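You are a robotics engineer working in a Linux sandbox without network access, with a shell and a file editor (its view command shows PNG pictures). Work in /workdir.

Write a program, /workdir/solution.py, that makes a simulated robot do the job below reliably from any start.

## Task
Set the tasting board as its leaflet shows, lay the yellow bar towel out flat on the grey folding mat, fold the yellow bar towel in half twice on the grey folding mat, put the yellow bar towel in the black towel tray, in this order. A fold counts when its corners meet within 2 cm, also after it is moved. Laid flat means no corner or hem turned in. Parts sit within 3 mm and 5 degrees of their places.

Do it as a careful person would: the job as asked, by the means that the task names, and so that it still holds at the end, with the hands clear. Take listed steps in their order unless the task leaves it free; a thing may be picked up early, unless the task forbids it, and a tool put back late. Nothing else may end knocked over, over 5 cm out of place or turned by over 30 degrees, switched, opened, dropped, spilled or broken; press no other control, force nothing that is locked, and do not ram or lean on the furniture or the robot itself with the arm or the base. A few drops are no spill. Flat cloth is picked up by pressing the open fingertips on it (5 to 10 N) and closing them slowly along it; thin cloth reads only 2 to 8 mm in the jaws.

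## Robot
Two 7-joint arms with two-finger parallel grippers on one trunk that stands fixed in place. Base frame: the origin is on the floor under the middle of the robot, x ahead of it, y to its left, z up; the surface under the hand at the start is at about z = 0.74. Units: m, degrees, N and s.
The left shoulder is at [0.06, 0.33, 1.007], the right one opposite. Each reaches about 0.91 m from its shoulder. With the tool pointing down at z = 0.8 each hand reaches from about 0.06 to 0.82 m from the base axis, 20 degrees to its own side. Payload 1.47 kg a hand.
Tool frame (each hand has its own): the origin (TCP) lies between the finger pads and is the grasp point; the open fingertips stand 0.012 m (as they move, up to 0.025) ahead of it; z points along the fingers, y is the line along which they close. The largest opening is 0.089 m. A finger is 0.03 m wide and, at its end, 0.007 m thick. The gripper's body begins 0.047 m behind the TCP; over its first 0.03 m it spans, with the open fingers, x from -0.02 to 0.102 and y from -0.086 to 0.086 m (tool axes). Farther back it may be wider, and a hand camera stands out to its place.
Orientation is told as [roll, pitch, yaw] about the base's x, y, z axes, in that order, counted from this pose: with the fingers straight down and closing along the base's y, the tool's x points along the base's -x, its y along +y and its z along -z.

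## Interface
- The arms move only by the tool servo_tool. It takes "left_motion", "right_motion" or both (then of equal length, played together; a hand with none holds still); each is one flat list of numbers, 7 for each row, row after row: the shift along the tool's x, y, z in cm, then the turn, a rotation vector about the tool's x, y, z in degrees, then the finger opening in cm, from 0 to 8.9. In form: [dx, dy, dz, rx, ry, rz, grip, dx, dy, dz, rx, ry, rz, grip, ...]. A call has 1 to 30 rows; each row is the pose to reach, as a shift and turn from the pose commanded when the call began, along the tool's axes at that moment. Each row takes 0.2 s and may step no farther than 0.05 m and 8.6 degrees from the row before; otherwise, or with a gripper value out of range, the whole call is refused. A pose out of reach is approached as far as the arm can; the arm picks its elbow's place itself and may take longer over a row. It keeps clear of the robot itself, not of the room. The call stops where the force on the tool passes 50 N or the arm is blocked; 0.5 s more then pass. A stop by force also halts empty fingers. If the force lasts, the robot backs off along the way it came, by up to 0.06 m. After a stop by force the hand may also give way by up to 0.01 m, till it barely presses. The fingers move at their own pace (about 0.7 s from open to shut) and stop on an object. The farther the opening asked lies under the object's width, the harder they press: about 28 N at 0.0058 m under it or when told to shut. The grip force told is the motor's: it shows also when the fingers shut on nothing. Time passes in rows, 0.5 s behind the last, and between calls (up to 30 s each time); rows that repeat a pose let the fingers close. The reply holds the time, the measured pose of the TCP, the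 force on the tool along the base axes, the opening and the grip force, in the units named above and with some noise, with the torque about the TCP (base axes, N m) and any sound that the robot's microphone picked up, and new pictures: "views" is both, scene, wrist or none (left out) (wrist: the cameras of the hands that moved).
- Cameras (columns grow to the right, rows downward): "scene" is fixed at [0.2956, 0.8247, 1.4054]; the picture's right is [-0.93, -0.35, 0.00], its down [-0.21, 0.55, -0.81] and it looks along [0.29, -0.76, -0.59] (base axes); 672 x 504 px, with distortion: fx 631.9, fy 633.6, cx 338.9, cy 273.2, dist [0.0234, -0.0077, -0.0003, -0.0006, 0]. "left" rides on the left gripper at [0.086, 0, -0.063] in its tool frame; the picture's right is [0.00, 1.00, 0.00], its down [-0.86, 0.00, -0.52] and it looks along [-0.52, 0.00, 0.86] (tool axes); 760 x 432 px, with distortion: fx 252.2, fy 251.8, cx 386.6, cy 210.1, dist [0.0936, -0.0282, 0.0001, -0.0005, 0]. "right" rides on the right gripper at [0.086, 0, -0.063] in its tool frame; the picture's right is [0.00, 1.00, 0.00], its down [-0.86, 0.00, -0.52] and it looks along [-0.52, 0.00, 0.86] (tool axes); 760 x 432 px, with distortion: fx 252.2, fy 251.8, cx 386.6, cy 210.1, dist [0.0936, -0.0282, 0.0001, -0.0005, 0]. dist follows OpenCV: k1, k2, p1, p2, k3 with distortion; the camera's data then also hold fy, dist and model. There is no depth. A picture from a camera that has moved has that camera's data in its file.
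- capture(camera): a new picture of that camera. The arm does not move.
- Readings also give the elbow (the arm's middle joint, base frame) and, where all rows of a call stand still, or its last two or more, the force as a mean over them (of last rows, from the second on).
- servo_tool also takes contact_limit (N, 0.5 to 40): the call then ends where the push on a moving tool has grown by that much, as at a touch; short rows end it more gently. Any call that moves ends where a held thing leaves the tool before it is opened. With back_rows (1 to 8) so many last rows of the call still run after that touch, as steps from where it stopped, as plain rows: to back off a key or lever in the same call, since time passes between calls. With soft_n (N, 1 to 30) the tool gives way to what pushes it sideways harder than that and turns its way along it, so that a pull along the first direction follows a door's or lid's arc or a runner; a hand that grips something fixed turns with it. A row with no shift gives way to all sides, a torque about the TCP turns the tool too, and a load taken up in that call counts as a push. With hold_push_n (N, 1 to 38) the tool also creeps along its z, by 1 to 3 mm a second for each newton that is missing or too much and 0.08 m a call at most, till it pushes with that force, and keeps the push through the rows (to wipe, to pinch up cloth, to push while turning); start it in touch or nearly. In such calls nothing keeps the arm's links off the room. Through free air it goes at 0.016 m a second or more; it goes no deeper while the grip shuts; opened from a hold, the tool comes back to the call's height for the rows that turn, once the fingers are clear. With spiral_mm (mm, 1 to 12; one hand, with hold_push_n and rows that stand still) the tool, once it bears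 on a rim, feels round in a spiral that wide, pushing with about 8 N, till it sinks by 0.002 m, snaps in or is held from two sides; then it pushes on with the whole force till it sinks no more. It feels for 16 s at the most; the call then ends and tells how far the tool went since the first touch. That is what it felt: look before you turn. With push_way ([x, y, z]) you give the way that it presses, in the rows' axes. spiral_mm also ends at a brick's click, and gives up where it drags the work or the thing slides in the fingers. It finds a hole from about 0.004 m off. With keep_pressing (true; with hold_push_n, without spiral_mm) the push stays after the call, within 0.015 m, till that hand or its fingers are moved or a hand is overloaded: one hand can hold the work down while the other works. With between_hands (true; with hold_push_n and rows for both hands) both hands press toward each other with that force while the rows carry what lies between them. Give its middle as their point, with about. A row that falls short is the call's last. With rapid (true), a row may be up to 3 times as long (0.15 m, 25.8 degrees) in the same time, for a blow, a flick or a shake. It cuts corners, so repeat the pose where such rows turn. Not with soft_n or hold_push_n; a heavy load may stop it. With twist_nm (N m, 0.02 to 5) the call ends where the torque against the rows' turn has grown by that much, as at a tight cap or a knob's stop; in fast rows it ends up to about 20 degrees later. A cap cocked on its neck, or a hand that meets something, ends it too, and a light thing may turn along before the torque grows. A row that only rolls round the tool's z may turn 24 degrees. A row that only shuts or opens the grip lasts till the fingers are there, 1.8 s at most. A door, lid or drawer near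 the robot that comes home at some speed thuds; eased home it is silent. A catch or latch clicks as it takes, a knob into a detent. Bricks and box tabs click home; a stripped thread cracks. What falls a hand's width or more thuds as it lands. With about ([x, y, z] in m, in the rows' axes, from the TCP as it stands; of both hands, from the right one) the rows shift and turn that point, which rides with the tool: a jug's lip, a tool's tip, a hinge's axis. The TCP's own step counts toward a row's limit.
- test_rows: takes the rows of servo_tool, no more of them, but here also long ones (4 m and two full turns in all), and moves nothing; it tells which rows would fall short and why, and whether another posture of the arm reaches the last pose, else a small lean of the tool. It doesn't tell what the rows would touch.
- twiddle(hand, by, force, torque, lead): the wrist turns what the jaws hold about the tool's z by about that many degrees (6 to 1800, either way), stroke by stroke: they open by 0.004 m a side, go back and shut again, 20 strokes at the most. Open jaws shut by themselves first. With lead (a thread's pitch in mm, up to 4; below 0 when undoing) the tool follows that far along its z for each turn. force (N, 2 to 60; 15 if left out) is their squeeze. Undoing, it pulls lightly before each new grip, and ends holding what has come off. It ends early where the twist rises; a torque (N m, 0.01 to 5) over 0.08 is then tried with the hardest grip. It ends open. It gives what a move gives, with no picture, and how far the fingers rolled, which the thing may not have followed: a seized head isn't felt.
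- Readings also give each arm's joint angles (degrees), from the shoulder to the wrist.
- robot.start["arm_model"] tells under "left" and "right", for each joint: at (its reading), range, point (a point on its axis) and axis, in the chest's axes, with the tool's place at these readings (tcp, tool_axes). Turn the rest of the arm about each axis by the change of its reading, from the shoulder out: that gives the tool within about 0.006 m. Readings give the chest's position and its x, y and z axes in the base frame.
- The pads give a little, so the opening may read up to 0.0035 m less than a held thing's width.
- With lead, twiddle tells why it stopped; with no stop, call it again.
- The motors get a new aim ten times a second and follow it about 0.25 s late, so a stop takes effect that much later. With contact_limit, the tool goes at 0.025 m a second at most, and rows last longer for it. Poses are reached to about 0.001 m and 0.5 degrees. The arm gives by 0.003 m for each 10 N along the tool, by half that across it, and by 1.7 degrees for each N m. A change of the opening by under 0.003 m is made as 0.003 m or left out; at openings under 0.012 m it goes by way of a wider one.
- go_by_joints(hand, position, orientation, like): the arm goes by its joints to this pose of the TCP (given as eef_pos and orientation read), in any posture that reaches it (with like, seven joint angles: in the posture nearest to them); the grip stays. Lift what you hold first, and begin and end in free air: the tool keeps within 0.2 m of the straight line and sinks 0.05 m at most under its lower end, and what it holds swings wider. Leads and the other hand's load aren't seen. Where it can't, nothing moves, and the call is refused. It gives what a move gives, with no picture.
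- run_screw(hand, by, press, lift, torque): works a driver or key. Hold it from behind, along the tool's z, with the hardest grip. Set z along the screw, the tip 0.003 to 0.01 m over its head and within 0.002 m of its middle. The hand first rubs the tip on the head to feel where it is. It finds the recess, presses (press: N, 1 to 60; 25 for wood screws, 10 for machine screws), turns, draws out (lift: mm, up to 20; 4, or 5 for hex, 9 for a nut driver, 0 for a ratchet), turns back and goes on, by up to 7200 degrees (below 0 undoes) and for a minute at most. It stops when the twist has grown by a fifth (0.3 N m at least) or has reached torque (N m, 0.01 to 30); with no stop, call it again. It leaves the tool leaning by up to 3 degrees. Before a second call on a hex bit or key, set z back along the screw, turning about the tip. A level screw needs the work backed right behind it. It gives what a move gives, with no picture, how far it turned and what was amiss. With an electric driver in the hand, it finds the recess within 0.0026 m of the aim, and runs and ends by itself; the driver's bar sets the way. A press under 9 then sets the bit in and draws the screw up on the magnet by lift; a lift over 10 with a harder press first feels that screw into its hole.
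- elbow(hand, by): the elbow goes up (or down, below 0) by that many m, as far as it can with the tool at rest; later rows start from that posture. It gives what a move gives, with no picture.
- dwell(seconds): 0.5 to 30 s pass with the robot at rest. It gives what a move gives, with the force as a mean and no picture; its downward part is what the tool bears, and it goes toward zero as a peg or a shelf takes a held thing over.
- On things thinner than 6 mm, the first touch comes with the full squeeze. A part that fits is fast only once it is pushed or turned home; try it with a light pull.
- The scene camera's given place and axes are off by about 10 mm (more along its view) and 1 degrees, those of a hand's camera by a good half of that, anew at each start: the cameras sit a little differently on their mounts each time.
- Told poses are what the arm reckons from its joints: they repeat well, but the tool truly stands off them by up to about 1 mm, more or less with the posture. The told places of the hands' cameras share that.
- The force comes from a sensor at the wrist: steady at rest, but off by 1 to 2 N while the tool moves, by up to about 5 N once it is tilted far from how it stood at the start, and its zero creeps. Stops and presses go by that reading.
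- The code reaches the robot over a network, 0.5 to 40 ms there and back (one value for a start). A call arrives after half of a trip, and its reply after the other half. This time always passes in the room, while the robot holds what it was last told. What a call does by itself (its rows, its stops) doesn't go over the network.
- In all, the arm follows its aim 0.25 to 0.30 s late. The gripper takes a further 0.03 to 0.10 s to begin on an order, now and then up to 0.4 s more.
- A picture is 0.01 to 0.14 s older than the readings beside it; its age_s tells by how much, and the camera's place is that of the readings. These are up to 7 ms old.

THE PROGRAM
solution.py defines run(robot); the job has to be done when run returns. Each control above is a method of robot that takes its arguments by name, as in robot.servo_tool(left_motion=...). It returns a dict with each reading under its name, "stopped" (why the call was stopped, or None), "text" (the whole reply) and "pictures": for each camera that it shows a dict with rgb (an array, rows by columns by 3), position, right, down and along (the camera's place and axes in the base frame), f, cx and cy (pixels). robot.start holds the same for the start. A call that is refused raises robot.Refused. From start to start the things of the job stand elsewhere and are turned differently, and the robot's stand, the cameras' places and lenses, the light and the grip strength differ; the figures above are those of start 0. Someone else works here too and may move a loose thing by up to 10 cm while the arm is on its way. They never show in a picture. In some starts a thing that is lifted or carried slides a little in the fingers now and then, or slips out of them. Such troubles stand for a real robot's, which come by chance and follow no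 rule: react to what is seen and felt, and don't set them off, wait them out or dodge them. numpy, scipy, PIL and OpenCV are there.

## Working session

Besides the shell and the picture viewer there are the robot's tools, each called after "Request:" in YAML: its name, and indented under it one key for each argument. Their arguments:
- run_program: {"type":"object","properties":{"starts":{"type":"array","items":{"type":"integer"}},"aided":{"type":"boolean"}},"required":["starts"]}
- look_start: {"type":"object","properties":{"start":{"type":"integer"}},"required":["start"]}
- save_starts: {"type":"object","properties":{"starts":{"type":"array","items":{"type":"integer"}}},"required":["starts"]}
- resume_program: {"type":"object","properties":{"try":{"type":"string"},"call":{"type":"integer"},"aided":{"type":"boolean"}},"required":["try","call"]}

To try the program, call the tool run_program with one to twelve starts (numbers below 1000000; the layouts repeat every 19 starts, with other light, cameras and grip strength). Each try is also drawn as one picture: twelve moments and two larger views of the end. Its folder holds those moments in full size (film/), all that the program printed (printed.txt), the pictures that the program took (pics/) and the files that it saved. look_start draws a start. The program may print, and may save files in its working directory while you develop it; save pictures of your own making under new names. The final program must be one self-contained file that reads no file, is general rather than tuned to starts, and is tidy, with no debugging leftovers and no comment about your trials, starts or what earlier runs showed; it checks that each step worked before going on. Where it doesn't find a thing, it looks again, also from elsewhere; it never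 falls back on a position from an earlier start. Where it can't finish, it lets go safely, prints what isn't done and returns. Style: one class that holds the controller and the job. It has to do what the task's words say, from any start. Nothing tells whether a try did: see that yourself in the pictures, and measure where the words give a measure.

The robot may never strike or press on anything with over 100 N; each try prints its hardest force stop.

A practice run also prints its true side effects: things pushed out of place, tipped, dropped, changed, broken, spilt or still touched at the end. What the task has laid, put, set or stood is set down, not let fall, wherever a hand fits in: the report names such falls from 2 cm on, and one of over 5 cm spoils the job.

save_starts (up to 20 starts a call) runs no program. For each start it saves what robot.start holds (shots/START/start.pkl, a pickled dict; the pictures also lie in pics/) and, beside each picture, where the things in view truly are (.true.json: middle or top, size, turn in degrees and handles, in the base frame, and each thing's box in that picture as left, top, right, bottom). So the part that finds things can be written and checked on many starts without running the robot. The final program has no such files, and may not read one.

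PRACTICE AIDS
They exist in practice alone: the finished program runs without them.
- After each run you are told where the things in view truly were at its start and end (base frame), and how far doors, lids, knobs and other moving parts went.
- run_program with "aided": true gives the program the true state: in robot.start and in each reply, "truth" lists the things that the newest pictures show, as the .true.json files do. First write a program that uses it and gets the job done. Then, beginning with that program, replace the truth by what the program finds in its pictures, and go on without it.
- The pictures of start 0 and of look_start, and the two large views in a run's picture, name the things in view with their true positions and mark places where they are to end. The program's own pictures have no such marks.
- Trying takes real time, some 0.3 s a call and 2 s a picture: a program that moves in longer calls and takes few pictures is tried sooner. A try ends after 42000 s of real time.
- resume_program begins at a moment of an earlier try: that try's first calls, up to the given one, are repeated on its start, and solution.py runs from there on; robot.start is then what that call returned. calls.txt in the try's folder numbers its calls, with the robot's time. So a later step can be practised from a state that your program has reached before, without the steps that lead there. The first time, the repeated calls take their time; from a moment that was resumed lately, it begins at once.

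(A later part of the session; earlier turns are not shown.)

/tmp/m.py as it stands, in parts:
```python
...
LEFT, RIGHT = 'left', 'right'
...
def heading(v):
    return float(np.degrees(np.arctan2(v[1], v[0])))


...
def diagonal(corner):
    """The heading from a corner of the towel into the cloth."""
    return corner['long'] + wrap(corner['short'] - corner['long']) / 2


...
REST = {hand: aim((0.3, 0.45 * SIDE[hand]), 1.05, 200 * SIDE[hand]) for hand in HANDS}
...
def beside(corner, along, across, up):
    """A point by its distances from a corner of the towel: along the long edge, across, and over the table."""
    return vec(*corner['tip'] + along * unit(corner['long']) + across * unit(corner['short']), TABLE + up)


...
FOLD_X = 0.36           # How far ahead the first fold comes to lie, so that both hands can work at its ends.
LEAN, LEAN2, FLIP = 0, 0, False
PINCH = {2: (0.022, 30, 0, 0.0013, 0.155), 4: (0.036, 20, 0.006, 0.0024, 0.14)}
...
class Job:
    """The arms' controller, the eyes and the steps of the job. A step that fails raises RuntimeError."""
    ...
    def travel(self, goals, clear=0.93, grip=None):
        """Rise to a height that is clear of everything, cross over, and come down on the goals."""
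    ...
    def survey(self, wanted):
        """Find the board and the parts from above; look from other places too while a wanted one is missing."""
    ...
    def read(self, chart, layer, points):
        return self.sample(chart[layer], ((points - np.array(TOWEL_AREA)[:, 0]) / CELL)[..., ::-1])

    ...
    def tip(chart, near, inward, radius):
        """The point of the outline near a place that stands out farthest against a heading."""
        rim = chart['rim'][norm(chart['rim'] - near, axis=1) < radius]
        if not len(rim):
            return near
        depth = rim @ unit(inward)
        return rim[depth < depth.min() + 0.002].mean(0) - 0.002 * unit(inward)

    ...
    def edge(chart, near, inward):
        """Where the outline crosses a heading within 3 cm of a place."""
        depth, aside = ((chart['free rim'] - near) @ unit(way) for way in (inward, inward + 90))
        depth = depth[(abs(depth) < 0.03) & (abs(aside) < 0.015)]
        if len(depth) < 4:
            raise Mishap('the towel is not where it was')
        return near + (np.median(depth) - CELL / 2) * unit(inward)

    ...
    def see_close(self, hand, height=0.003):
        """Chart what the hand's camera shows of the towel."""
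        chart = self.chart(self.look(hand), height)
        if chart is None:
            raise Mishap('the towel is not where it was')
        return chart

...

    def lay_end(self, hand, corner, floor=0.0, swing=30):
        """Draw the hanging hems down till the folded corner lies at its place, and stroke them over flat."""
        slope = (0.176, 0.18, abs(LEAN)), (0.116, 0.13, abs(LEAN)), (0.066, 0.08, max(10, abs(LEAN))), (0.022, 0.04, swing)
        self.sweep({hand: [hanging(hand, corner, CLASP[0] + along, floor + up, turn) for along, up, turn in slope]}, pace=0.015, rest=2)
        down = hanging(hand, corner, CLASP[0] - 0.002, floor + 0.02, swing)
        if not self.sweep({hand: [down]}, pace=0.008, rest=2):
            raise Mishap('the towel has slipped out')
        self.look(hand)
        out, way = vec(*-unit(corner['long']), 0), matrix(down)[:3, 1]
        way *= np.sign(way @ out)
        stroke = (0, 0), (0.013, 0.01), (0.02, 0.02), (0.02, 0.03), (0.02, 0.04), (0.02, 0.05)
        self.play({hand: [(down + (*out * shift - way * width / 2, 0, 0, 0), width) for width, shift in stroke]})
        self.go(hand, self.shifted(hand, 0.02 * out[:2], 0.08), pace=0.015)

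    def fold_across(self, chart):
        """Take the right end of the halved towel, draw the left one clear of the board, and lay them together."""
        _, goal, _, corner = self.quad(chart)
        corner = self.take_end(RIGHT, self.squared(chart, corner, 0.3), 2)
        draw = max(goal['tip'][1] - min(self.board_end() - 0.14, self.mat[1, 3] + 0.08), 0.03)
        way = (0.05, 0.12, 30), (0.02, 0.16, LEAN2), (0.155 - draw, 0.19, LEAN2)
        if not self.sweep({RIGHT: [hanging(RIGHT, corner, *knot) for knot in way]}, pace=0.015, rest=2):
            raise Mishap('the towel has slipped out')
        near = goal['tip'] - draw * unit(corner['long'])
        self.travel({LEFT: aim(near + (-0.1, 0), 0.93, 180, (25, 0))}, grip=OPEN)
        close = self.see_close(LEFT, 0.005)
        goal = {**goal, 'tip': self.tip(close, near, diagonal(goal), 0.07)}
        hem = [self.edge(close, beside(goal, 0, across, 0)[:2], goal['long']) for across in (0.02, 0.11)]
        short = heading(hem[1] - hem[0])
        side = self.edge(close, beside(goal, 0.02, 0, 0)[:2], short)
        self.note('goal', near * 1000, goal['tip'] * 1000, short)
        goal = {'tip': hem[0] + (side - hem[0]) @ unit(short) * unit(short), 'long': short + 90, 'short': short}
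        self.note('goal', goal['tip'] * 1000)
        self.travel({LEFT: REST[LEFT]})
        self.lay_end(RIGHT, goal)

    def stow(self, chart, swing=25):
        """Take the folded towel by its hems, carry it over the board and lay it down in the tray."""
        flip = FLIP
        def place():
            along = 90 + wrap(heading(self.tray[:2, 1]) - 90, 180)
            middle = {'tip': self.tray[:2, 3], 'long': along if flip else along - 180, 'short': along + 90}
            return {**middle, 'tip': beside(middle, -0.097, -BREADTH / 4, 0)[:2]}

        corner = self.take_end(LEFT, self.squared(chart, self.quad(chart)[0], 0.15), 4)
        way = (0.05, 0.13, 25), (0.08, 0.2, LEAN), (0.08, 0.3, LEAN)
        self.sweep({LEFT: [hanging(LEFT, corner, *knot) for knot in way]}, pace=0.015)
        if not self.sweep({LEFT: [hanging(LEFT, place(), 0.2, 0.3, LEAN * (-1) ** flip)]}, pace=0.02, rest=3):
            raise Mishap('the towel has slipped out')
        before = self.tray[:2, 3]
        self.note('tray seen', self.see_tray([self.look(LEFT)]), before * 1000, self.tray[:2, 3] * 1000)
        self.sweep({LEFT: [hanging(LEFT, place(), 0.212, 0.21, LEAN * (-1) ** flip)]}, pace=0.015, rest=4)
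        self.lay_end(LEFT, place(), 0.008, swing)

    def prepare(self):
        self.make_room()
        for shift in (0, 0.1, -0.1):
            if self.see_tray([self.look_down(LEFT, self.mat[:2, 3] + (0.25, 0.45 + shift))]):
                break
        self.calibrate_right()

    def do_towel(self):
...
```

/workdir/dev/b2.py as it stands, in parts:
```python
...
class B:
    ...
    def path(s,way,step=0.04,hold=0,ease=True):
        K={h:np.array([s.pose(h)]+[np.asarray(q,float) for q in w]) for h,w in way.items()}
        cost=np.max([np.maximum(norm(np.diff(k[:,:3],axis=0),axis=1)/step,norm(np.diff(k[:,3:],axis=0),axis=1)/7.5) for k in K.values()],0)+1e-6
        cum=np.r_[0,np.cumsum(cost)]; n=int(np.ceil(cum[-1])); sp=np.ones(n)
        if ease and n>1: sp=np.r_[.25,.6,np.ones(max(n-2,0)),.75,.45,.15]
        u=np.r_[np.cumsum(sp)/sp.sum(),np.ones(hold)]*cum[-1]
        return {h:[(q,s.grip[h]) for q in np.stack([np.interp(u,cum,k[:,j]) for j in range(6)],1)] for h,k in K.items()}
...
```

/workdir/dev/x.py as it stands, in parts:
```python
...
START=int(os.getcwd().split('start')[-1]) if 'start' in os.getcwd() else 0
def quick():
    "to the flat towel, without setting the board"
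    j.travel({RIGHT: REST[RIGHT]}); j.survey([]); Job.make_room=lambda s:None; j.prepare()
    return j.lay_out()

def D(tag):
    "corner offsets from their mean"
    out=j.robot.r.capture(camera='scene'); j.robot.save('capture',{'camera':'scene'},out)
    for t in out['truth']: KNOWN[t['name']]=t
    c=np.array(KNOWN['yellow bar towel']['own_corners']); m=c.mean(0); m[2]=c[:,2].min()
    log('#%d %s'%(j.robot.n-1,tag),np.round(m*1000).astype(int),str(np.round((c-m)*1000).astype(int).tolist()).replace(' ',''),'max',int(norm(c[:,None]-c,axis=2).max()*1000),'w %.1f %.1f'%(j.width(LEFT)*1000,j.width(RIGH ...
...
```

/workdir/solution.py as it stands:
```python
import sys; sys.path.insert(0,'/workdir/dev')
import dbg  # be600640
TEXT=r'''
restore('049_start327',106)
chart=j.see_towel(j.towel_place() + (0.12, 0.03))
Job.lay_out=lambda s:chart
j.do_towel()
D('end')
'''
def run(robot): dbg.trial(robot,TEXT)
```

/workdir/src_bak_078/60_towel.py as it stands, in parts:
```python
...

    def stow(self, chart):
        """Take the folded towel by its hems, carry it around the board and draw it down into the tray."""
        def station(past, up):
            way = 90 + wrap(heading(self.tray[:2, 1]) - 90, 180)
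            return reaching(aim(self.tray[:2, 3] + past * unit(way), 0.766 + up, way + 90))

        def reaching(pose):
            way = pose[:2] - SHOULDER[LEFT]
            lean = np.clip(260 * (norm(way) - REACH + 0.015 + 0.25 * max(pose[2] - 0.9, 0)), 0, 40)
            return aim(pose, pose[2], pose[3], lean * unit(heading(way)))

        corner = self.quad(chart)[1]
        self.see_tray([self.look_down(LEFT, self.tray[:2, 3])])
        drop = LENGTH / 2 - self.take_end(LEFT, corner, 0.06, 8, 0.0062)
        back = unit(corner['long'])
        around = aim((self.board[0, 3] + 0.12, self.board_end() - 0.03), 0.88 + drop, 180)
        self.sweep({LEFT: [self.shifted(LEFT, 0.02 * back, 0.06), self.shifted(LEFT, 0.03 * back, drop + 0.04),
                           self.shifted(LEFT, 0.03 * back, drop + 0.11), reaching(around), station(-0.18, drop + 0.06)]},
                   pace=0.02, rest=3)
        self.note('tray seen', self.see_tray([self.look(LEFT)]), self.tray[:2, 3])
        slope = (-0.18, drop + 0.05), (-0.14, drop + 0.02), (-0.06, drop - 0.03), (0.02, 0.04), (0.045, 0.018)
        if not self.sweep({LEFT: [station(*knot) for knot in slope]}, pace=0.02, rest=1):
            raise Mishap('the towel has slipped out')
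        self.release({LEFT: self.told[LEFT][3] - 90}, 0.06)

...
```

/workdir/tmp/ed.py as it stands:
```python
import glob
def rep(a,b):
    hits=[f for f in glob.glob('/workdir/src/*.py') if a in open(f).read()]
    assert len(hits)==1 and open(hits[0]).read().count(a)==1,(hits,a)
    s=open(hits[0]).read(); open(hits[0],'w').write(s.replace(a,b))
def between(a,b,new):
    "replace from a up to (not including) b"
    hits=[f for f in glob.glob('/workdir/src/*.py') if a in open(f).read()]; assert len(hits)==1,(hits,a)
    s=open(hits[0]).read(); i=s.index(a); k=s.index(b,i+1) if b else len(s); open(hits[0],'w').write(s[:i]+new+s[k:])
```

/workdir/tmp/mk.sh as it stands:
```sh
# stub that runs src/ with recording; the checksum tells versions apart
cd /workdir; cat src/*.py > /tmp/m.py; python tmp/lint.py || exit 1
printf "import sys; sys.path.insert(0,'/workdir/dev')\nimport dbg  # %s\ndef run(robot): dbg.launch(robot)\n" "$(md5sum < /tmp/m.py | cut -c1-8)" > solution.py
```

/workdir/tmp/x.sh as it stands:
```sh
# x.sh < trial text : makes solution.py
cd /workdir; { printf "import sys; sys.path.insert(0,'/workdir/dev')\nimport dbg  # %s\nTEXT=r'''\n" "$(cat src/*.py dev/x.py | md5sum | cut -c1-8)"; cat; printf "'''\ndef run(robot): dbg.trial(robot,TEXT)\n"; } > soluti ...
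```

View /tmp/a.png

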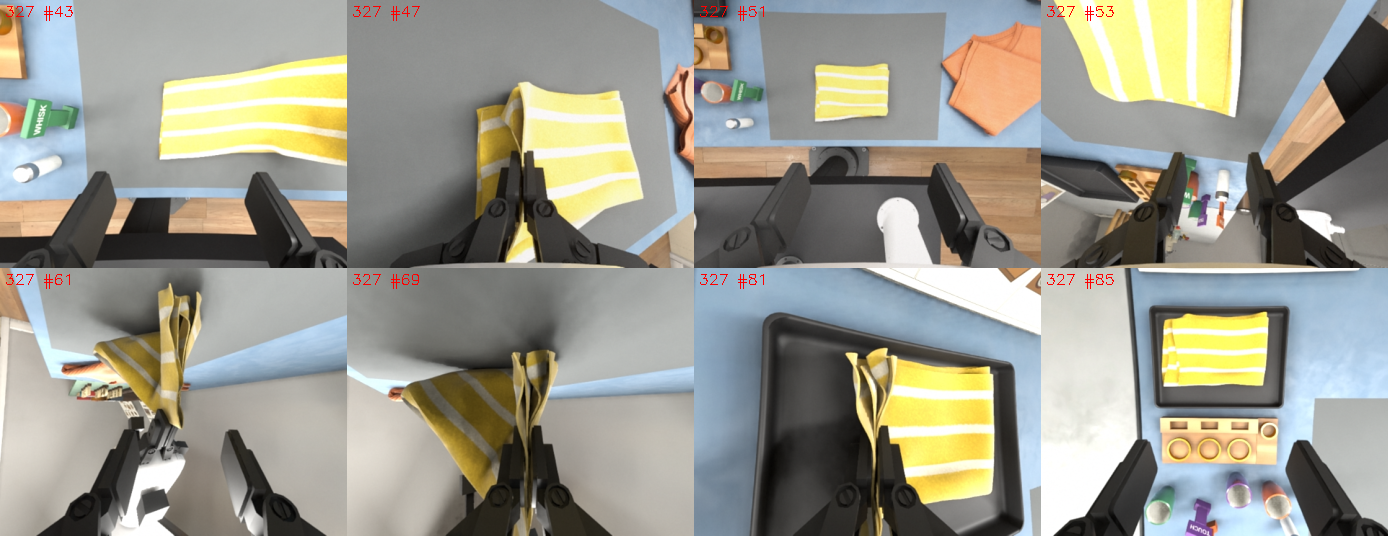

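```bash
cd /workdir && grep -A1 "^def " dev/x_old.py | grep -v "^--" | cut -c1-170; for d in runs/05[0-9]* runs/06* runs/07[0-3]*; do echo -n "${d:5:3}: "; grep -h "^P " $d/log.txt | cut -c6-120 | tr '\n' ' '; grep -h " max " $d/log.txt | sed 's/^#[0-9]* \([a-zA-Z0-9]*\).* max \([0-9]*\).*/\1=\2/' | tr '\n' ' '; echo; done | cut -c1-200
```

```text
def T(tag='',cam='scene'):
    out=j.robot.r.capture(camera=cam); j.robot.save('capture',{'camera':cam},out)
def gather(spots,span,force):
    "symmetric pinch; spots: hand -> (xy,yaw)"
def pick(first,options):
    "the option for this run, by the number of run folders"
def ends(c):
    o=np.argsort(c[:,1]); r=c[o[:2],:2].mean(0); l=c[o[2:],:2].mean(0); way=heading(l-r); return l,r,way,unit(way),unit(way+90)
def letgo(hands,w=.035):
    j.move({h:[j.told[h]] for h in hands},grip=w,rest=4)
def fold1(c,mat,span=.05,force=6,off=0.,lean=0,inset=.022):
    l,r,way,u,n=ends(c)
def crease(c,inset=.118,force=6):
    l,r,way,u,n=ends(c)
def fold2(c,mat,inset=.06,span=.056,force=8,off=0.,lean=0,sg=1):
    l,r,way,u,n=ends(c)
def stow(c,tray,depth=.052,force=8,sg=1,lean=0):
    cen=np.array(KNOWN['yellow bar towel']['centre'][:2]); k=np.array(KNOWN['yellow bar towel']['corners'])[:,:2]
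def ungather(hand,span,force=4):
    j.feel(hand,j.shifted(hand,up=-.03),2)
def iron(hand,at,way,yaw,stroke=.06,force=5,hover=.012,back=.04):
    "closed fingers slide up to 'at', press, and the leading one irons outward"
def flip2(c,inset=.06,depth=.048,force=7,apex=.12,delta=0,cam=RIGHT):
    l,r,way,u,n=ends(c)
def stow2(c,tray,inset=.055,depth=.06,force=8):
    k=np.array(KNOWN['yellow bar towel']['corners'])[:,:2]
def restore(run,idx):
    "take over what the job knew at a capture of an earlier try"
def stow3(chart,depth=.05,force=6,inset=.062,sg=-1,lean=0):
    self=j
def press(hand,xy,yaw,force,width=0,z0=.80,hold=0):
    j.go(hand,aim(j.told[hand],max(z0,j.told[hand][2]),j.told[hand][3]),aim(xy,z0,yaw),pace=.03,grip=width)
def quick():
    "to the flat towel, without setting the board"
def fold2x(chart,inset,depth,more=0.,force=7,side=.006):
    self=j
def stowx(chart,inset,depth,force=8):
    self=j
def strip():
    "the folded towel's outline corners by the right camera"
def midfold(q,inset=.008,span=.056,force=6,lean=0,cam=LEFT,sg=1):
    way=heading(q[0]['tip']-q[3]['tip']); u=unit(way); n=unit(way-90)
def twofold(q,inset=.008,span=.056,force=6,tent=.07,far=.112,low=.035,w2=.06,out=6,lean=0,endup=.008,dy=0.):
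    way=heading(q[0]['tip']-q[3]['tip']); u=unit(way); n=unit(way-90)
def onefold(q,hand=RIGHT,inset=.008,span=.056,force=6,tent=.01,far=.068,low=.012,w2=.06,sg=1,lean=0,endup=.008,dy=0.,fast=.02):
    way=heading(q[0]['tip']-q[3]['tip']); u=unit(way); n=unit(way-90)
def sidecarry(chart,depth=.045,force=7,at=.5,lean=20,endup=.018,flip=False):
    q=j.quad(chart); log('quad',[np.round(c['tip']*1000) for c in q])
def two(c,way,gap,z,yaw0,lean=0):
    "way: heading from right hand to left"
def swing(drop,end,tag,span=.03,lean=0,endup=.005,slide=.08):
    "lift, turn side by side, draw down till the hands are at end"
def place2(): return min(j.mat[1,3]+.09,j.board_end()-.17)
def across(chart,inset=.022):
    q=j.quad(chart); log('quad',[np.round(c['tip']*1000) for c in q])
def along(chart,inset=.008,span=.056,force=6,tent=.02,back=.025,low=.012,w2=.07,dy=0.):
    q=j.quad(chart); log('quad',[np.round(c['tip']*1000) for c in q])
def two(c,way,gap,z,yaw0,lean=0,tilt=0):
    "way: heading from right hand to left"
def swing(drop,end,tag,span=.03,lands=({},),tilt=0):
    "lift, turn side by side, draw down till the hands are at end"
def place2(): return min(j.mat[1,3]+.09,j.board_end()-.17)
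def across(chart,inset=.022,off=0.):
    q=j.quad(chart); log('quad',[np.round(c['tip']*1000) for c in q])
def gather2(P,span,force,iron=0):
    U=lambda h,up:P[h]+(0,0,up,0,0,0)
def along(chart,far_in=.012,near_in=0,tilt=0,span=.075,force=10,iron=0,**kw):
    q=j.quad(chart)
def brink(): return j.mat[0,3]-.19
def lengthwise(chart,over=.035,inset=.022,y=None):
    q=j.quad(chart); l=(q[0]['tip']+q[1]['tip'])/2; r=(q[2]['tip']+q[3]['tip'])/2; way=heading(l-r); u=unit(way)
def jaw(tip,way,tilt,width,yaw):
    "the lower finger's inner tip edge at a point"
def strip():
    chart=j.see_towel(j.towel_place()-(0.06,0),0.006); q=j.quad(chart)
def scoop(hand,E,way,at=.085,lean=12,span=.085,shut=.04,force=10,tilt=58,w=.035,depth=.028,cam=None):
    other=LEFT if hand==RIGHT else RIGHT; u=unit(way); yaw=180*SIDE[hand]+wrap(way-90,180); ay=270*SIDE[other]+wrap(way-90,180)
def flip(E,way,yaw,L=.382,tilt=30):
    u=unit(way); hand=RIGHT
050: (0.008, 0.056, 6) 
051: 
052: {'tent': 0.0, 'low': 0.012, 'w2': 0.06} 
053: {'tent': 0.02, 'low': 0.015, 'w2': 0.07} 
054: {'sg': 1} 
055: {'sg': -1, 'dy': -0.002} 
056: 
057: 
058: 
059: {'off': 0.006, 'k': {'far_in': 0.003, 'tilt': 10}} 
060: {'off': 0.006, 'k': {'far_in': -0.02, 'near_in': -0.01, 'tilt': 0}} 
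061: {'off': 0, 'k': {'far_in': 0.003, 'near_in': 0, 'tilt': 0, 'force': 10}} 
062: {'span': 0.075, 'force': 10} 
063: {'span': 0.056, 'force': 17} 
064: {'span': 0.05, 'force': 10, 'twice': 0.055} 
065: {'span': 0.05, 'force': 6, 'twice': 0.055} 
066: {'iron': 3} hang2=37 taut2=33 laid2=27 laid2=24 laid2=28 laid2=27 fold2=27 
067: {'iron': 3, 'span': 0.085, 'force': 14} hang2=34 taut2=33 laid2=35 laid2=38 laid2=34 laid2=34 fold2=35 
068: {'iron': 0} hang2=37 taut2=37 laid2=47 laid2=48 laid2=43 laid2=44 fold2=44 
069: fold2=395 
070: fold2=128 
071: 
072: 
073: 
```

```bash
cd /workdir && python - <<'E'
import sys; sys.path.insert(0,'tmp')
from ed import *
between("        close = self.see_close(LEFT, 0.005)","        self.travel({LEFT: REST[LEFT]})",'''        close = self.see_close(LEFT, 0.008)
        goal = {**goal, 'tip': self.tip(close, near, diagonal(goal), 0.07)}
        hem = [self.edge(close, beside(goal, 0, across, 0)[:2], goal['long']) for across in (0.02, 0.11)]
        short = heading(hem[1] - hem[0])
        self.note('goal', goal['tip'] * 1000, short)
        goal = {'tip': beside(goal, -BEYOND, 0.002, 0)[:2], 'long': short + 90, 'short': short}
''')
rep("slope = (0.176, 0.18, abs(LEAN)), (0.116, 0.13, abs(LEAN)), (0.066, 0.08, max(10, abs(LEAN))), (0.022, 0.04, swing)","slope = (0.176, 0.18, first), (0.116, 0.13, first), (0.066, 0.08, (first + swing) / 2), (0.022, 0.04, swing)")
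rep("floor=0.0, swing=30):","floor, first, swing):")
rep("self.lay_end(RIGHT, goal)","self.lay_end(RIGHT, goal, 0, -LEAN2, SWING2)")
rep("self.lay_end(LEFT, place(), 0.008, swing)","self.lay_end(LEFT, place(), 0.004, LEAN, SWING)")
rep("def stow(self, chart, swing=25):","def stow(self, chart):")
rep("LEAN, LEAN2, FLIP = 0, 0, False","LEAN, LEAN2, FLIP, SWING, SWING2, BEYOND = 10, 10, False, 25, 15, 0.009")
s=open('dev/x.py').read()
s=s.replace("j.survey([]); Job.make_room=lambda s:None; j.prepare()","j.survey([]); Job.set_board=lambda s:s.survey([]); j.prepare()")
open('dev/x.py','w').write(s)
E
sh tmp/mk.sh; sh tmp/x.sh <<'E'
k=[380,381,384,385,386,387,388,389,390,392,393,395].index(START)
LEAN2,SWING2=[(15,10),(15,30),(0,10)][k%3]
CLASP=[(.034,.055),(.028,.047)][k%2]
log('P',LEAN2,SWING2,CLASP)
chart=quick(); log('LAID')
Job.lay_out=lambda s:chart
j.do_towel()
D('end')
E
```

```text
(no output)
```

Request:
run_program:
  starts: [380,381,384,385,386,387,388,389,390,392,393,395]
  aided: true

```text
start 380: the program ran to its end; ended at 437 s after 198 calls; force stops 0; side effects: none; picture: runs/090_start380/film.png
truly, at the start (base frame, m): tasting board middle [0.52, 0.165, 0.752], turned -94.0 degrees; orange tasting cup middle [0.397, 0.114, 0.766], turned 87.0 degrees; orange name sign middle [0.336, 0.132, 0.78], turned -95.0 degrees; green tasting cup middle [0.402, 0.278, 0.766], turned 32.0 degrees; green name sign middle [0.297, 0.345, 0.78], turned 101.0 degrees; purple tasting cup middle [0.405, 0.195, 0.766], turned 90.0 degrees; purple name sign middle [0.54, 0.342, 0.78], turned 102.0 degrees; cocoa shaker middle [0.329, 0.018, 0.769], turned 163.0 degrees; yellow bar towel middle [0.714, -0.174, 0.745], its own corners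 [[0.669, 0.013, 0.741], [0.736, -0.127, 0.743], [0.731, -0.258, 0.744], [0.666, -0.054, 0.742]], 44% lying open; grey folding mat top [0.47, -0.25, 0.74], turned 90.0 degrees; black towel tray inside top [0.72, 0.205, 0.744], turned 90.0 degrees; black towel tray middle [0.72, 0.205, 0.752], turned -90.0 degrees; valve rod middle [0.65, 0.65, 0.781], turned -90.0 degrees; short post middle [0.575, 0.675, 0.779], turned 90.0 degrees; valve stand middle [0.65, 0.65, 0.753], turned 90.0 degrees
truly, at the end (base frame, m): tasting board middle [0.52, 0.165, 0.752], turned -94.0 degrees; orange tasting cup middle [0.397, 0.114, 0.766], turned 87.0 degrees; orange name sign middle [0.336, 0.132, 0.78], turned -95.0 degrees; green tasting cup middle [0.402, 0.278, 0.766], turned 32.0 degrees; green name sign middle [0.297, 0.345, 0.78], turned 101.0 degrees; purple tasting cup middle [0.405, 0.195, 0.766], turned 90.0 degrees; purple name sign middle [0.54, 0.342, 0.78], turned 102.0 degrees; cocoa shaker middle [0.329, 0.018, 0.769], turned 163.0 degrees; yellow bar towel middle [0.749, 0.201, 0.752], its own corners [[0.791, 0.305, 0.752], [0.8, 0.301, 0.749], [0.797, 0.302, 0.748], [0.803, 0.303, 0.745]], 26% lying open; grey folding mat top [0.47, -0.25, 0.74], turned 90.0 degrees; black towel tray inside top [0.72, 0.205, 0.744], turned 90.0 degrees; orange t-shirt middle [0.46, -0.655, 0.749], its own corners (two of the hem, then the upper outer ends) [[0.488, -0.639, 0.748], [0.566, -0.561, 0.755], [0.54, -0.879, 0.741], [0.561, -0.588, 0.748]], the middle of its top edge [0.584, -0.624, 0.742], 46% lying open; short post middle [0.575, 0.675, 0.779], turned 90.0 degrees

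start 381: the program ran to its end; ended at 439 s after 193 calls; force stops 0; side effects: none; picture: runs/090_start381/film.png
truly, at the start (base frame, m): tasting board middle [0.486, 0.126, 0.752], turned -95.0 degrees; orange tasting cup middle [0.372, 0.125, 0.766], turned 72.0 degrees; orange name sign middle [0.267, 0.203, 0.78], turned -82.0 degrees; green tasting cup middle [0.36, 0.413, 0.766], turned -180.0 degrees; green name sign middle [0.286, 0.272, 0.78], turned -74.0 degrees; purple tasting cup middle [0.36, 0.227, 0.766], turned 176.0 degrees; purple name sign middle [0.366, 0.337, 0.78], turned 46.0 degrees; cocoa shaker middle [0.277, 0.09, 0.769], turned 9.0 degrees; yellow bar towel middle [0.683, -0.1, 0.744], its own corners [[0.646, 0.089, 0.741], [0.708, -0.055, 0.743], [0.695, -0.186, 0.744], [0.64, 0.023, 0.742]], 44% lying open; grey folding mat top [0.42, -0.2, 0.74], turned 90.0 degrees; black towel tray inside top [0.67, 0.255, 0.744], turned 90.0 degrees; black towel tray middle [0.67, 0.255, 0.752], turned -90.0 degrees
truly, at the end (base frame, m): tasting board middle [0.484, 0.152, 0.752], turned -95.0 degrees; orange tasting cup middle [0.372, 0.125, 0.766], turned 72.0 degrees; orange name sign middle [0.267, 0.203, 0.78], turned -82.0 degrees; green tasting cup middle [0.36, 0.413, 0.766], turned -180.0 degrees; green name sign middle [0.286, 0.272, 0.78], turned -74.0 degrees; purple tasting cup middle [0.36, 0.227, 0.766], turned 176.0 degrees; purple name sign middle [0.366, 0.337, 0.78], turned 46.0 degrees; cocoa shaker middle [0.277, 0.09, 0.769], turned 9.0 degrees; yellow bar towel middle [0.656, 0.194, 0.757], its own corners [[0.723, 0.382, 0.769], [0.701, 0.385, 0.755], [0.592, 0.118, 0.754], [0.592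, 0.119, 0.747]], 35% lying open; grey folding mat top [0.42, -0.2, 0.74], turned 90.0 degrees; black towel tray inside top [0.67, 0.261, 0.744], turned 90.0 degrees; orange t-shirt middle [0.41, -0.605, 0.749], its own corners (two of the hem, then the upper outer ends) [[0.438, -0.59, 0.748], [0.516, -0.511, 0.755], [0.49, -0.83, 0.741], [0.511, -0.538, 0.748]], the middle of its top edge [0.534, -0.575, 0.742], 46% lying open; short post middle [0.525, 0.725, 0.779], turned 90.0 degrees

start 384: the program ran to its end; ended at 427 s after 190 calls; force stops 0; side effects: none; picture: runs/090_start384/film.png
truly, at the start (base frame, m): tasting board middle [0.545, 0.254, 0.752], turned -91.0 degrees; orange tasting cup middle [0.428, 0.137, 0.766], turned 104.0 degrees; orange name sign middle [0.338, 0.277, 0.78], turned -70.0 degrees; green tasting cup middle [0.415, 0.376, 0.766], turned -69.0 degrees; green name sign middle [0.43, 0.064, 0.78], turned -18.0 degrees; purple tasting cup middle [0.448, 0.215, 0.766], turned 86.0 degrees; purple name sign middle [0.389, 0.292, 0.78], turned 67.0 degrees; cocoa shaker middle [0.351, 0.099, 0.769], turned -8.0 degrees; yellow bar towel middle [0.739, -0.107, 0.744], its own corners [[0.697, 0.081, 0.741], [0.76, -0.061, 0.743], [0.753, -0.193, 0.744], [0.694, 0.014, 0.742]], 44% lying open; grey folding mat top [0.47, -0.2, 0.74], turned 90.0 degrees; black towel tray inside top [0.72, 0.255, 0.744], turned 90.0 degrees; black towel tray middle [0.72, 0.255, 0.752], turned -90.0 degrees
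truly, at the end (base frame, m): tasting board middle [0.545, 0.254, 0.752], turned -91.0 degrees; orange tasting cup middle [0.428, 0.137, 0.766], turned 104.0 degrees; orange name sign middle [0.338, 0.277, 0.78], turned -70.0 degrees; green tasting cup middle [0.415, 0.376, 0.766], turned -69.0 degrees; green name sign middle [0.43, 0.064, 0.78], turned -18.0 degrees; purple tasting cup middle [0.448, 0.215, 0.766], turned 86.0 degrees; purple name sign middle [0.389, 0.292, 0.78], turned 67.0 degrees; cocoa shaker middle [0.351, 0.099, 0.769], turned -8.0 degrees; yellow bar towel middle [0.716, 0.181, 0.752], its own corners [[0.77, 0.38, 0.755], [0.797, 0.374, 0.748], [0.632, 0.102, 0.748], [0.638, 0.107, 0.747]], 42% lying open; grey folding mat top [0.47, -0.2, 0.74], turned 90.0 degrees; black towel tray inside top [0.72, 0.255, 0.744], turned 90.0 degrees; orange t-shirt middle [0.46, -0.605, 0.749], its own corners (two of the hem, then the upper outer ends) [[0.488, -0.59, 0.748], [0.566, -0.511, 0.755], [0.54, -0.83, 0.741], [0.561, -0.538, 0.748]], the middle of its top edge [0.584, -0.575, 0.742], 46% lying open

start 385: the program ran to its end; ended at 451 s after 198 calls; force stops 0; side effects: none; picture: runs/090_start385/film.png
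truly, at the start (base frame, m): tasting board middle [0.421, 0.145, 0.752], turned -84.0 degrees; orange tasting cup middle [0.258, 0.206, 0.766], turned 91.0 degrees; orange name sign middle [0.282, 0.427, 0.78], turned -8.0 degrees; green tasting cup middle [0.235, 0.364, 0.766], turned -144.0 degrees; green name sign middle [0.314, 0.289, 0.78], turned 112.0 degrees; purple tasting cup middle [0.261, 0.136, 0.766], turned 3.0 degrees; purple name sign middle [0.318, 0.133, 0.78], turned -104.0 degrees; cocoa shaker middle [0.342, 0.428, 0.769], turned -96.0 degrees; yellow bar towel middle [0.634, -0.072, 0.744], its own corners [[0.592, 0.116, 0.741], [0.657, -0.024, 0.743], [0.652, -0.154, 0.743], [0.588, 0.049, 0.742]], 44% lying open; grey folding mat top [0.37, -0.15, 0.74], turned 90.0 degrees; black towel tray inside top [0.62, 0.305, 0.744], turned 90.0 degrees; black towel tray middle [0.62, 0.305, 0.752], turned -90.0 degrees
truly, at the end (base frame, m): tasting board middle [0.411, 0.181, 0.752], turned -83.0 degrees; orange tasting cup middle [0.258, 0.206, 0.766], turned 91.0 degrees; orange name sign middle [0.282, 0.427, 0.78], turned -8.0 degrees; green tasting cup middle [0.235, 0.364, 0.766], turned -144.0 degrees; green name sign middle [0.314, 0.289, 0.78], turned 112.0 degrees; purple tasting cup middle [0.261, 0.136, 0.766], turned 3.0 degrees; purple name sign middle [0.318, 0.133, 0.78], turned -104.0 degrees; cocoa shaker middle [0.342, 0.428, 0.769], turned -96.0 degrees; yellow bar towel middle [0.606, 0.227, 0.751], its own corners [[0.667, 0.435, 0.745], [0.7, 0.399, 0.745], [0.544, 0.167, 0.749], [0.548, 0.169, 0.745]], 42% lying open; grey folding mat top [0.37, -0.15, 0.74], turned 90.0 degrees; black towel tray inside top [0.62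, 0.311, 0.744], turned 90.0 degrees; orange t-shirt middle [0.36, -0.555, 0.749], its own corners (two of the hem, then the upper outer ends) [[0.388, -0.54, 0.748], [0.465, -0.461, 0.755], [0.44, -0.78, 0.741], [0.461, -0.488, 0.748]], the middle of its top edge [0.484, -0.524, 0.742], 46% lying open

start 386: the program ran to its end; ended at 447 s after 196 calls; force stops 0; side effects: none; picture: runs/090_start386/film.png
truly, at the start (base frame, m): tasting board middle [0.515, 0.138, 0.752], turned -86.0 degrees; orange tasting cup middle [0.405, 0.16, 0.766], turned 90.0 degrees; orange name sign middle [0.317, 0.201, 0.78], turned 88.0 degrees; green tasting cup middle [0.399, 0.271, 0.766], turned 36.0 degrees; green name sign middle [0.315, 0.119, 0.78], turned -28.0 degrees; purple tasting cup middle [0.337, 0.366, 0.766], turned 32.0 degrees; purple name sign middle [0.382, 0.072, 0.78], turned 135.0 degrees; cocoa shaker middle [0.328, 0.055, 0.769], turned 174.0 degrees; yellow bar towel middle [0.711, -0.095, 0.744], its own corners [[0.67, 0.093, 0.741], [0.736, -0.049, 0.743], [0.727, -0.177, 0.743], [0.666, 0.026, 0.742]], 44% lying open; grey folding mat top [0.47, -0.2, 0.74], turned 90.0 degrees; black towel tray inside top [0.72, 0.255, 0.744], turned 90.0 degrees; black towel tray middle [0.72, 0.255, 0.752], turned -90.0 degrees
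truly, at the end (base frame, m): tasting board middle [0.515, 0.138, 0.752], turned -86.0 degrees; orange tasting cup middle [0.405, 0.16, 0.766], turned 90.0 degrees; orange name sign middle [0.317, 0.201, 0.78], turned 88.0 degrees; green tasting cup middle [0.399, 0.271, 0.766], turned 36.0 degrees; green name sign middle [0.315, 0.119, 0.78], turned -28.0 degrees; purple tasting cup middle [0.337, 0.366, 0.766], turned 32.0 degrees; purple name sign middle [0.382, 0.072, 0.78], turned 135.0 degrees; cocoa shaker middle [0.328, 0.055, 0.769], turned 174.0 degrees; yellow bar towel middle [0.703, 0.173, 0.752], its own corners [[0.767, 0.372, 0.745], [0.801, 0.349, 0.751], [0.62, 0.109, 0.752], [0.624, 0.115, 0.741]], 42% lying open; grey folding mat top [0.47, -0.2, 0.74], turned 90.0 degrees; black towel tray inside top [0.72, 0.255, 0.744], turned 90.0 degrees; orange t-shirt middle [0.46, -0.605, 0.749], its own corners (two of the hem, then the upper outer ends) [[0.488, -0.589, 0.748], [0.566, -0.511, 0.755], [0.54, -0.829, 0.741], [0.561, -0.538, 0.748]], the middle of its top edge [0.584, -0.574, 0.742], 46% lying open

start 387: the program ran to its end; ended at 409 s after 183 calls; force stops 0; side effects: none; picture: runs/090_start387/film.png
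truly, at the start (base frame, m): tasting board middle [0.421, 0.279, 0.752], turned -91.0 degrees; orange tasting cup middle [0.309, 0.239, 0.766], turned 108.0 degrees; orange name sign middle [0.333, 0.335, 0.78], turned -93.0 degrees; green tasting cup middle [0.313, 0.411, 0.766], turned 69.0 degrees; green name sign middle [0.232, 0.25, 0.78], turned 50.0 degrees; purple tasting cup middle [0.257, 0.324, 0.766], turned 100.0 degrees; purple name sign middle [0.232, 0.141, 0.78], turned 171.0 degrees; cocoa shaker middle [0.306, 0.131, 0.769], turned -51.0 degrees; yellow bar towel middle [0.601, -0.068, 0.744], its own corners [[0.566, 0.121, 0.741], [0.628, -0.02, 0.743], [0.617, -0.151, 0.744], [0.56, 0.054, 0.742]], 44% lying open; grey folding mat top [0.37, -0.15, 0.74], turned 90.0 degrees; black towel tray inside top [0.62, 0.305, 0.744], turned 90.0 degrees; black towel tray middle [0.62, 0.305, 0.752], turned -90.0 degrees
truly, at the end (base frame, m): tasting board middle [0.421, 0.279, 0.752], turned -91.0 degrees; orange tasting cup middle [0.309, 0.239, 0.766], turned 108.0 degrees; orange name sign middle [0.333, 0.335, 0.78], turned -93.0 degrees; green tasting cup middle [0.313, 0.411, 0.766], turned 69.0 degrees; green name sign middle [0.232, 0.25, 0.78], turned 50.0 degrees; purple tasting cup middle [0.257, 0.324, 0.766], turned 100.0 degrees; purple name sign middle [0.232, 0.141, 0.78], turned 171.0 degrees; cocoa shaker middle [0.306, 0.131, 0.769], turned -51.0 degrees; yellow bar towel middle [0.37, -0.145, 0.741], its own corners [[0.235, -0.352, 0.741], [0.501, -0.352, 0.749], [0.496, 0.057, 0.743], [0.229, 0.051, 0.741]], 100% lying open; grey folding mat top [0.37, -0.15, 0.74], turned 90.0 degrees; black towel tray inside top [0.62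, 0.305, 0.744], turned 90.0 degrees
EXC RuntimeError('the towel does not lie flat')

start 388: the program ran to its end; ended at 368 s after 171 calls; force stops 0; side effects: none; picture: runs/090_start388/film.png
truly, at the start (base frame, m): tasting board middle [0.465, 0.11, 0.752], turned 91.0 degrees; orange tasting cup middle [0.345, 0.154, 0.766], turned 91.0 degrees; orange name sign middle [0.254, 0.303, 0.78], turned 66.0 degrees; green tasting cup middle [0.35, 0.36, 0.766], turned 62.0 degrees; green name sign middle [0.287, 0.183, 0.78], turned -108.0 degrees; purple tasting cup middle [0.352, 0.242, 0.766], turned 69.0 degrees; purple name sign middle [0.3, 0.071, 0.78], turned -131.0 degrees; cocoa shaker middle [0.363, 0.087, 0.769], turned 92.0 degrees; yellow bar towel middle [0.706, -0.099, 0.744], its own corners [[0.659, 0.087, 0.741], [0.73, -0.049, 0.743], [0.726, -0.18, 0.743], [0.657, 0.02, 0.742]], 44% lying open; grey folding mat top [0.42, -0.2, 0.74], turned 90.0 degrees; black towel tray inside top [0.67, 0.255, 0.744], turned 90.0 degrees; black towel tray middle [0.67, 0.255, 0.752], turned -90.0 degrees; leaflet middle [0.941, 0.196, 0.873], turned -90.0 degrees; valve rod middle [0.6, 0.7, 0.781], turned -90.0 degrees
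truly, at the end (base frame, m): tasting board middle [0.52, 0.084, 0.752], turned 82.0 degrees; orange tasting cup middle [0.345, 0.154, 0.766], turned 91.0 degrees; orange name sign middle [0.254, 0.303, 0.78], turned 66.0 degrees; green tasting cup middle [0.35, 0.36, 0.766], turned 62.0 degrees; green name sign middle [0.287, 0.183, 0.78], turned -108.0 degrees; purple tasting cup middle [0.352, 0.242, 0.766], turned 69.0 degrees; cocoa shaker middle [0.363, 0.087, 0.769], turned 92.0 degrees; yellow bar towel middle [0.426, -0.244, 0.741], its own corners [[0.303, -0.451, 0.741], [0.532, -0.456, 0.749], [0.56, -0.051, 0.748], [0.289, -0.041, 0.741]], 96% lying open; grey folding mat top [0.42, -0.2, 0.74], turned 90.0 degrees; black towel tray inside top [0.685, 0.255, 0.744], turned 94.0 degrees; orange t-shirt middle [0.41, -0.605, 0.749], its own corners (two of the hem, then the upper outer ends) [[0.438, -0.589, 0.748], [0.516, -0.511, 0.755], [0.49, -0.829, 0.741], [0.511, -0.538, 0.748]], the middle of its top edge [0.534, -0.574, 0.742], 46% lying open; black towel tray middle [0.685, 0.255, 0.752], turned -86.0 degrees; folded orange t-shirt middle [0.71, -0.724, 0.771], turned -89.0 degrees; folded orange t-shirt middle [0.72, -0.72, 0.75], turned -91.0 degrees
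EXC RuntimeError('the middle of the towel is missed')

start 389: the program ran to its end; ended at 541 s after 240 calls; force stops 0; side effects: none; picture: runs/090_start389/film.png
truly, at the start (base frame, m): tasting board middle [0.518, 0.248, 0.752], turned -92.0 degrees; orange tasting cup middle [0.353, 0.201, 0.766], turned -138.0 degrees; orange name sign middle [0.346, 0.299, 0.78], turned -169.0 degrees; green tasting cup middle [0.313, 0.466, 0.766], turned -25.0 degrees; green name sign middle [0.413, 0.378, 0.78], turned 6.0 degrees; purple tasting cup middle [0.333, 0.363, 0.766], turned 90.0 degrees; purple name sign middle [0.431, 0.468, 0.78], turned -89.0 degrees; cocoa shaker middle [0.423, 0.198, 0.769], turned 157.0 degrees; yellow bar towel middle [0.701, -0.027, 0.744], its own corners [[0.671, 0.163, 0.741], [0.722, 0.019, 0.743], [0.711, -0.111, 0.744], [0.661, 0.096, 0.742]], 44% lying open; grey folding mat top [0.47, -0.1, 0.74], turned 90.0 degrees; black towel tray inside top [0.72, 0.355, 0.744], turned 90.0 degrees; black towel tray middle [0.72, 0.355, 0.752], turned -90.0 degrees
truly, at the end (base frame, m): tasting board middle [0.518, 0.248, 0.752], turned -92.0 degrees; orange tasting cup middle [0.353, 0.201, 0.766], turned -138.0 degrees; orange name sign middle [0.346, 0.299, 0.78], turned -169.0 degrees; green tasting cup middle [0.313, 0.466, 0.766], turned -25.0 degrees; green name sign middle [0.413, 0.378, 0.78], turned 6.0 degrees; purple tasting cup middle [0.333, 0.363, 0.766], turned 90.0 degrees; purple name sign middle [0.431, 0.468, 0.78], turned -89.0 degrees; cocoa shaker middle [0.423, 0.198, 0.769], turned 157.0 degrees; yellow bar towel middle [0.712, 0.294, 0.756], its own corners [[0.742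, 0.49, 0.747], [0.788, 0.467, 0.754], [0.636, 0.221, 0.741], [0.654, 0.226, 0.749]], 37% lying open; grey folding mat top [0.47, -0.1, 0.74], turned 90.0 degrees; black towel tray inside top [0.719, 0.366, 0.744], turned 90.0 degrees; orange t-shirt middle [0.46, -0.505, 0.749], its own corners (two of the hem, then the upper outer ends) [[0.488, -0.489, 0.748], [0.566, -0.411, 0.755], [0.54, -0.729, 0.741], [0.561, -0.438, 0.748]], the middle of its top edge [0.584, -0.474, 0.742], 46% lying open

start 390: the program ran to its end; ended at 559 s after 253 calls; force stops 0; side effects: none; picture: runs/090_start390/film.png
truly, at the start (base frame, m): tasting board middle [0.486, 0.294, 0.752], turned -89.0 degrees; orange tasting cup middle [0.341, 0.262, 0.766], turned 4.0 degrees; orange name sign middle [0.287, 0.499, 0.78], turned -151.0 degrees; green tasting cup middle [0.387, 0.455, 0.766], turned 87.0 degrees; green name sign middle [0.279, 0.342, 0.78], turned -30.0 degrees; purple tasting cup middle [0.381, 0.349, 0.766], turned 175.0 degrees; purple name sign middle [0.312, 0.405, 0.78], turned -96.0 degrees; cocoa shaker middle [0.355, 0.18, 0.769], turned -150.0 degrees; yellow bar towel middle [0.679, -0.006, 0.745], its own corners [[0.632, 0.18, 0.741], [0.7, 0.043, 0.743], [0.699, -0.085, 0.743], [0.629, 0.113, 0.742]], 43% lying open; grey folding mat top [0.42, -0.1, 0.74], turned 90.0 degrees; black towel tray inside top [0.67, 0.355, 0.744], turned 90.0 degrees; black towel tray middle [0.67, 0.355, 0.752], turned -90.0 degrees; valve rod middle [0.6, 0.8, 0.781], turned -90.0 degrees; short post middle [0.525, 0.825, 0.779], turned 90.0 degrees
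truly, at the end (base frame, m): tasting board middle [0.486, 0.294, 0.752], turned -89.0 degrees; orange tasting cup middle [0.341, 0.262, 0.766], turned 4.0 degrees; orange name sign middle [0.287, 0.499, 0.78], turned -151.0 degrees; green tasting cup middle [0.387, 0.455, 0.766], turned 87.0 degrees; green name sign middle [0.279, 0.342, 0.78], turned -30.0 degrees; purple tasting cup middle [0.381, 0.349, 0.766], turned 175.0 degrees; purple name sign middle [0.312, 0.405, 0.78], turned -96.0 degrees; cocoa shaker middle [0.355, 0.18, 0.769], turned -150.0 degrees; yellow bar towel middle [0.698, 0.356, 0.75], its own corners [[0.746, 0.468, 0.75], [0.748, 0.444, 0.76], [0.753, 0.457, 0.746], [0.757, 0.453, 0.746]], 26% lying open; grey folding mat top [0.42, -0.1, 0.74], turned 90.0 degrees; black towel tray inside top [0.67, 0.355, 0.744], turned 90.0 degrees; orange t-shirt middle [0.41, -0.505, 0.749], its own corners (two of the hem, then the upper outer ends) [[0.438, -0.489, 0.748], [0.516, -0.411, 0.755], [0.49, -0.729, 0.741], [0.511, -0.438, 0.748]], the middle of its top edge [0.534, -0.474, 0.742], 46% lying open

start 392: the program ran to its end; ended at 514 s after 231 calls; force stops 0; side effects: none; picture: runs/090_start392/film.png
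truly, at the start (base frame, m): tasting board middle [0.417, 0.297, 0.752], turned -92.0 degrees; orange tasting cup middle [0.38, 0.105, 0.766], turned 64.0 degrees; orange name sign middle [0.212, 0.338, 0.78], turned 77.0 degrees; green tasting cup middle [0.287, 0.378, 0.766], turned 44.0 degrees; green name sign middle [0.229, 0.111, 0.78], turned 90.0 degrees; purple tasting cup middle [0.227, 0.197, 0.766], turned 23.0 degrees; purple name sign middle [0.309, 0.3, 0.78], turned -16.0 degrees; cocoa shaker middle [0.291, 0.116, 0.769], turned -162.0 degrees; yellow bar towel middle [0.608, -0.062, 0.744], its own corners [[0.593, 0.13, 0.741], [0.637, -0.019, 0.743], [0.611, -0.149, 0.744], [0.579, 0.064, 0.742]], 44% lying open; grey folding mat top [0.37, -0.15, 0.74], turned 90.0 degrees; black towel tray inside top [0.62, 0.305, 0.744], turned 90.0 degrees; black towel tray middle [0.62, 0.305, 0.752], turned -90.0 degrees
truly, at the end (base frame, m): tasting board middle [0.417, 0.297, 0.752], turned -92.0 degrees; orange tasting cup middle [0.38, 0.105, 0.766], turned 64.0 degrees; orange name sign middle [0.212, 0.338, 0.78], turned 77.0 degrees; green tasting cup middle [0.287, 0.378, 0.766], turned 44.0 degrees; green name sign middle [0.227, 0.121, 0.78], turned 82.0 degrees; purple tasting cup middle [0.227, 0.197, 0.766], turned 23.0 degrees; purple name sign middle [0.309, 0.3, 0.78], turned -16.0 degrees; cocoa shaker middle [0.291, 0.116, 0.769], turned -162.0 degrees; yellow bar towel middle [0.64, 0.312, 0.749], its own corners [[0.685, 0.425, 0.755], [0.688, 0.401, 0.758], [0.702, 0.414, 0.745], [0.705, 0.407, 0.75]], 28% lying open; grey folding mat top [0.37, -0.15, 0.74], turned 90.0 degrees; black towel tray inside top [0.62, 0.309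, 0.744], turned 90.0 degrees; orange t-shirt middle [0.36, -0.555, 0.749], its own corners (two of the hem, then the upper outer ends) [[0.388, -0.54, 0.748], [0.466, -0.461, 0.755], [0.44, -0.78, 0.741], [0.461, -0.488, 0.748]], the middle of its top edge [0.484, -0.525, 0.742], 46% lying open

start 393: the program ran to its end; ended at 259 s after 116 calls; force stops 0; side effects: none; picture: runs/090_start393/film.png
truly, at the start (base frame, m): tasting board middle [0.476, 0.223, 0.752], turned -80.0 degrees; orange tasting cup middle [0.277, 0.144, 0.766], turned -23.0 degrees; orange name sign middle [0.293, 0.399, 0.78], turned -146.0 degrees; green tasting cup middle [0.369, 0.413, 0.766], turned 51.0 degrees; green name sign middle [0.306, 0.223, 0.78], turned 56.0 degrees; purple tasting cup middle [0.354, 0.3, 0.766], turned 95.0 degrees; purple name sign middle [0.352, 0.132, 0.78], turned -29.0 degrees; cocoa shaker middle [0.522, 0.398, 0.769], turned -54.0 degrees; yellow bar towel middle [0.67, -0.105, 0.744], its own corners [[0.625, 0.082, 0.741], [0.694, -0.058, 0.743], [0.687, -0.191, 0.743], [0.621, 0.015, 0.742]], 44% lying open; grey folding mat top [0.42, -0.15, 0.74], turned 90.0 degrees; black towel tray inside top [0.67, 0.305, 0.744], turned 90.0 degrees; black towel tray middle [0.67, 0.305, 0.752], turned -90.0 degrees
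truly, at the end (base frame, m): tasting board middle [0.476, 0.223, 0.752], turned -80.0 degrees; orange tasting cup middle [0.277, 0.144, 0.766], turned -23.0 degrees; orange name sign middle [0.293, 0.399, 0.78], turned -146.0 degrees; green tasting cup middle [0.369, 0.413, 0.766], turned 51.0 degrees; green name sign middle [0.306, 0.223, 0.78], turned 56.0 degrees; purple tasting cup middle [0.354, 0.3, 0.766], turned 95.0 degrees; purple name sign middle [0.352, 0.132, 0.78], turned -29.0 degrees; cocoa shaker middle [0.522, 0.398, 0.769], turned -54.0 degrees; yellow bar towel middle [0.426, -0.154, 0.743], its own corners [[0.48, -0.365, 0.743], [0.488, -0.359, 0.754], [0.485, 0.046, 0.75], [0.484, 0.046, 0.741]], 52% lying open; grey folding mat top [0.42, -0.15, 0.74], turned 90.0 degrees; black towel tray inside top [0.67, 0.305, 0.744], turned 90.0 degrees; orange t-shirt middle [0.41, -0.555, 0.749], its own corners (two of the hem, then the upper outer ends) [[0.438, -0.54, 0.748], [0.516, -0.461, 0.755], [0.49, -0.78, 0.741], [0.511, -0.488, 0.748]], the middle of its top edge [0.534, -0.525, 0.742], 46% lying open
EXC RuntimeError('the towel is not where it was')

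start 395: the program ran to its end; ended at 245 s after 113 calls; force stops 0; side effects: none; picture: runs/090_start395/film.png
truly, at the start (base frame, m): tasting board middle [0.427, 0.114, 0.752], turned 83.0 degrees; orange tasting cup middle [0.428, 0.308, 0.766], turned -7.0 degrees; orange name sign middle [0.234, 0.349, 0.78], turned -15.0 degrees; green tasting cup middle [0.41, 0.382, 0.766], turned -86.0 degrees; green name sign middle [0.223, 0.194, 0.78], turned -130.0 degrees; purple tasting cup middle [0.265, 0.286, 0.766], turned 77.0 degrees; purple name sign middle [0.267, 0.117, 0.78], turned 54.0 degrees; cocoa shaker middle [0.35, 0.406, 0.769], turned -18.0 degrees; yellow bar towel middle [0.656, -0.049, 0.744], its own corners [[0.609, 0.137, 0.741], [0.68, 0.001, 0.743], [0.676, -0.13, 0.743], [0.607, 0.07, 0.742]], 44% lying open; grey folding mat top [0.37, -0.15, 0.74], turned 90.0 degrees; black towel tray inside top [0.62, 0.305, 0.744], turned 90.0 degrees; black towel tray middle [0.62, 0.305, 0.752], turned -90.0 degrees
truly, at the end (base frame, m): tasting board middle [0.437, 0.156, 0.752], turned 79.0 degrees; orange tasting cup middle [0.428, 0.31, 0.766], turned -7.0 degrees; orange name sign middle [0.234, 0.349, 0.78], turned -15.0 degrees; green tasting cup middle [0.41, 0.382, 0.766], turned -86.0 degrees; green name sign middle [0.223, 0.194, 0.78], turned -130.0 degrees; purple tasting cup middle [0.265, 0.286, 0.766], turned 77.0 degrees; purple name sign middle [0.267, 0.117, 0.78], turned 54.0 degrees; cocoa shaker middle [0.35, 0.406, 0.769], turned -18.0 degrees; yellow bar towel middle [0.362, -0.163, 0.741], its own corners [[0.228, -0.374, 0.749], [0.491, -0.367, 0.751], [0.491, 0.024, 0.755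], [0.225, 0.038, 0.741]], 98% lying open; black towel tray inside top [0.62, 0.305, 0.744], turned 90.0 degrees; orange t-shirt middle [0.36, -0.555, 0.749], its own corners (two of the hem, then the upper outer ends) [[0.388, -0.539, 0.748], [0.466, -0.461, 0.755], [0.44, -0.779, 0.741], [0.461, -0.488, 0.748]], the middle of its top edge [0.484, -0.524, 0.742], 46% lying open; black towel tray middle [0.62, 0.305, 0.752], turned -90.0 degrees
EXC RuntimeError('the towel is not where it was')
```

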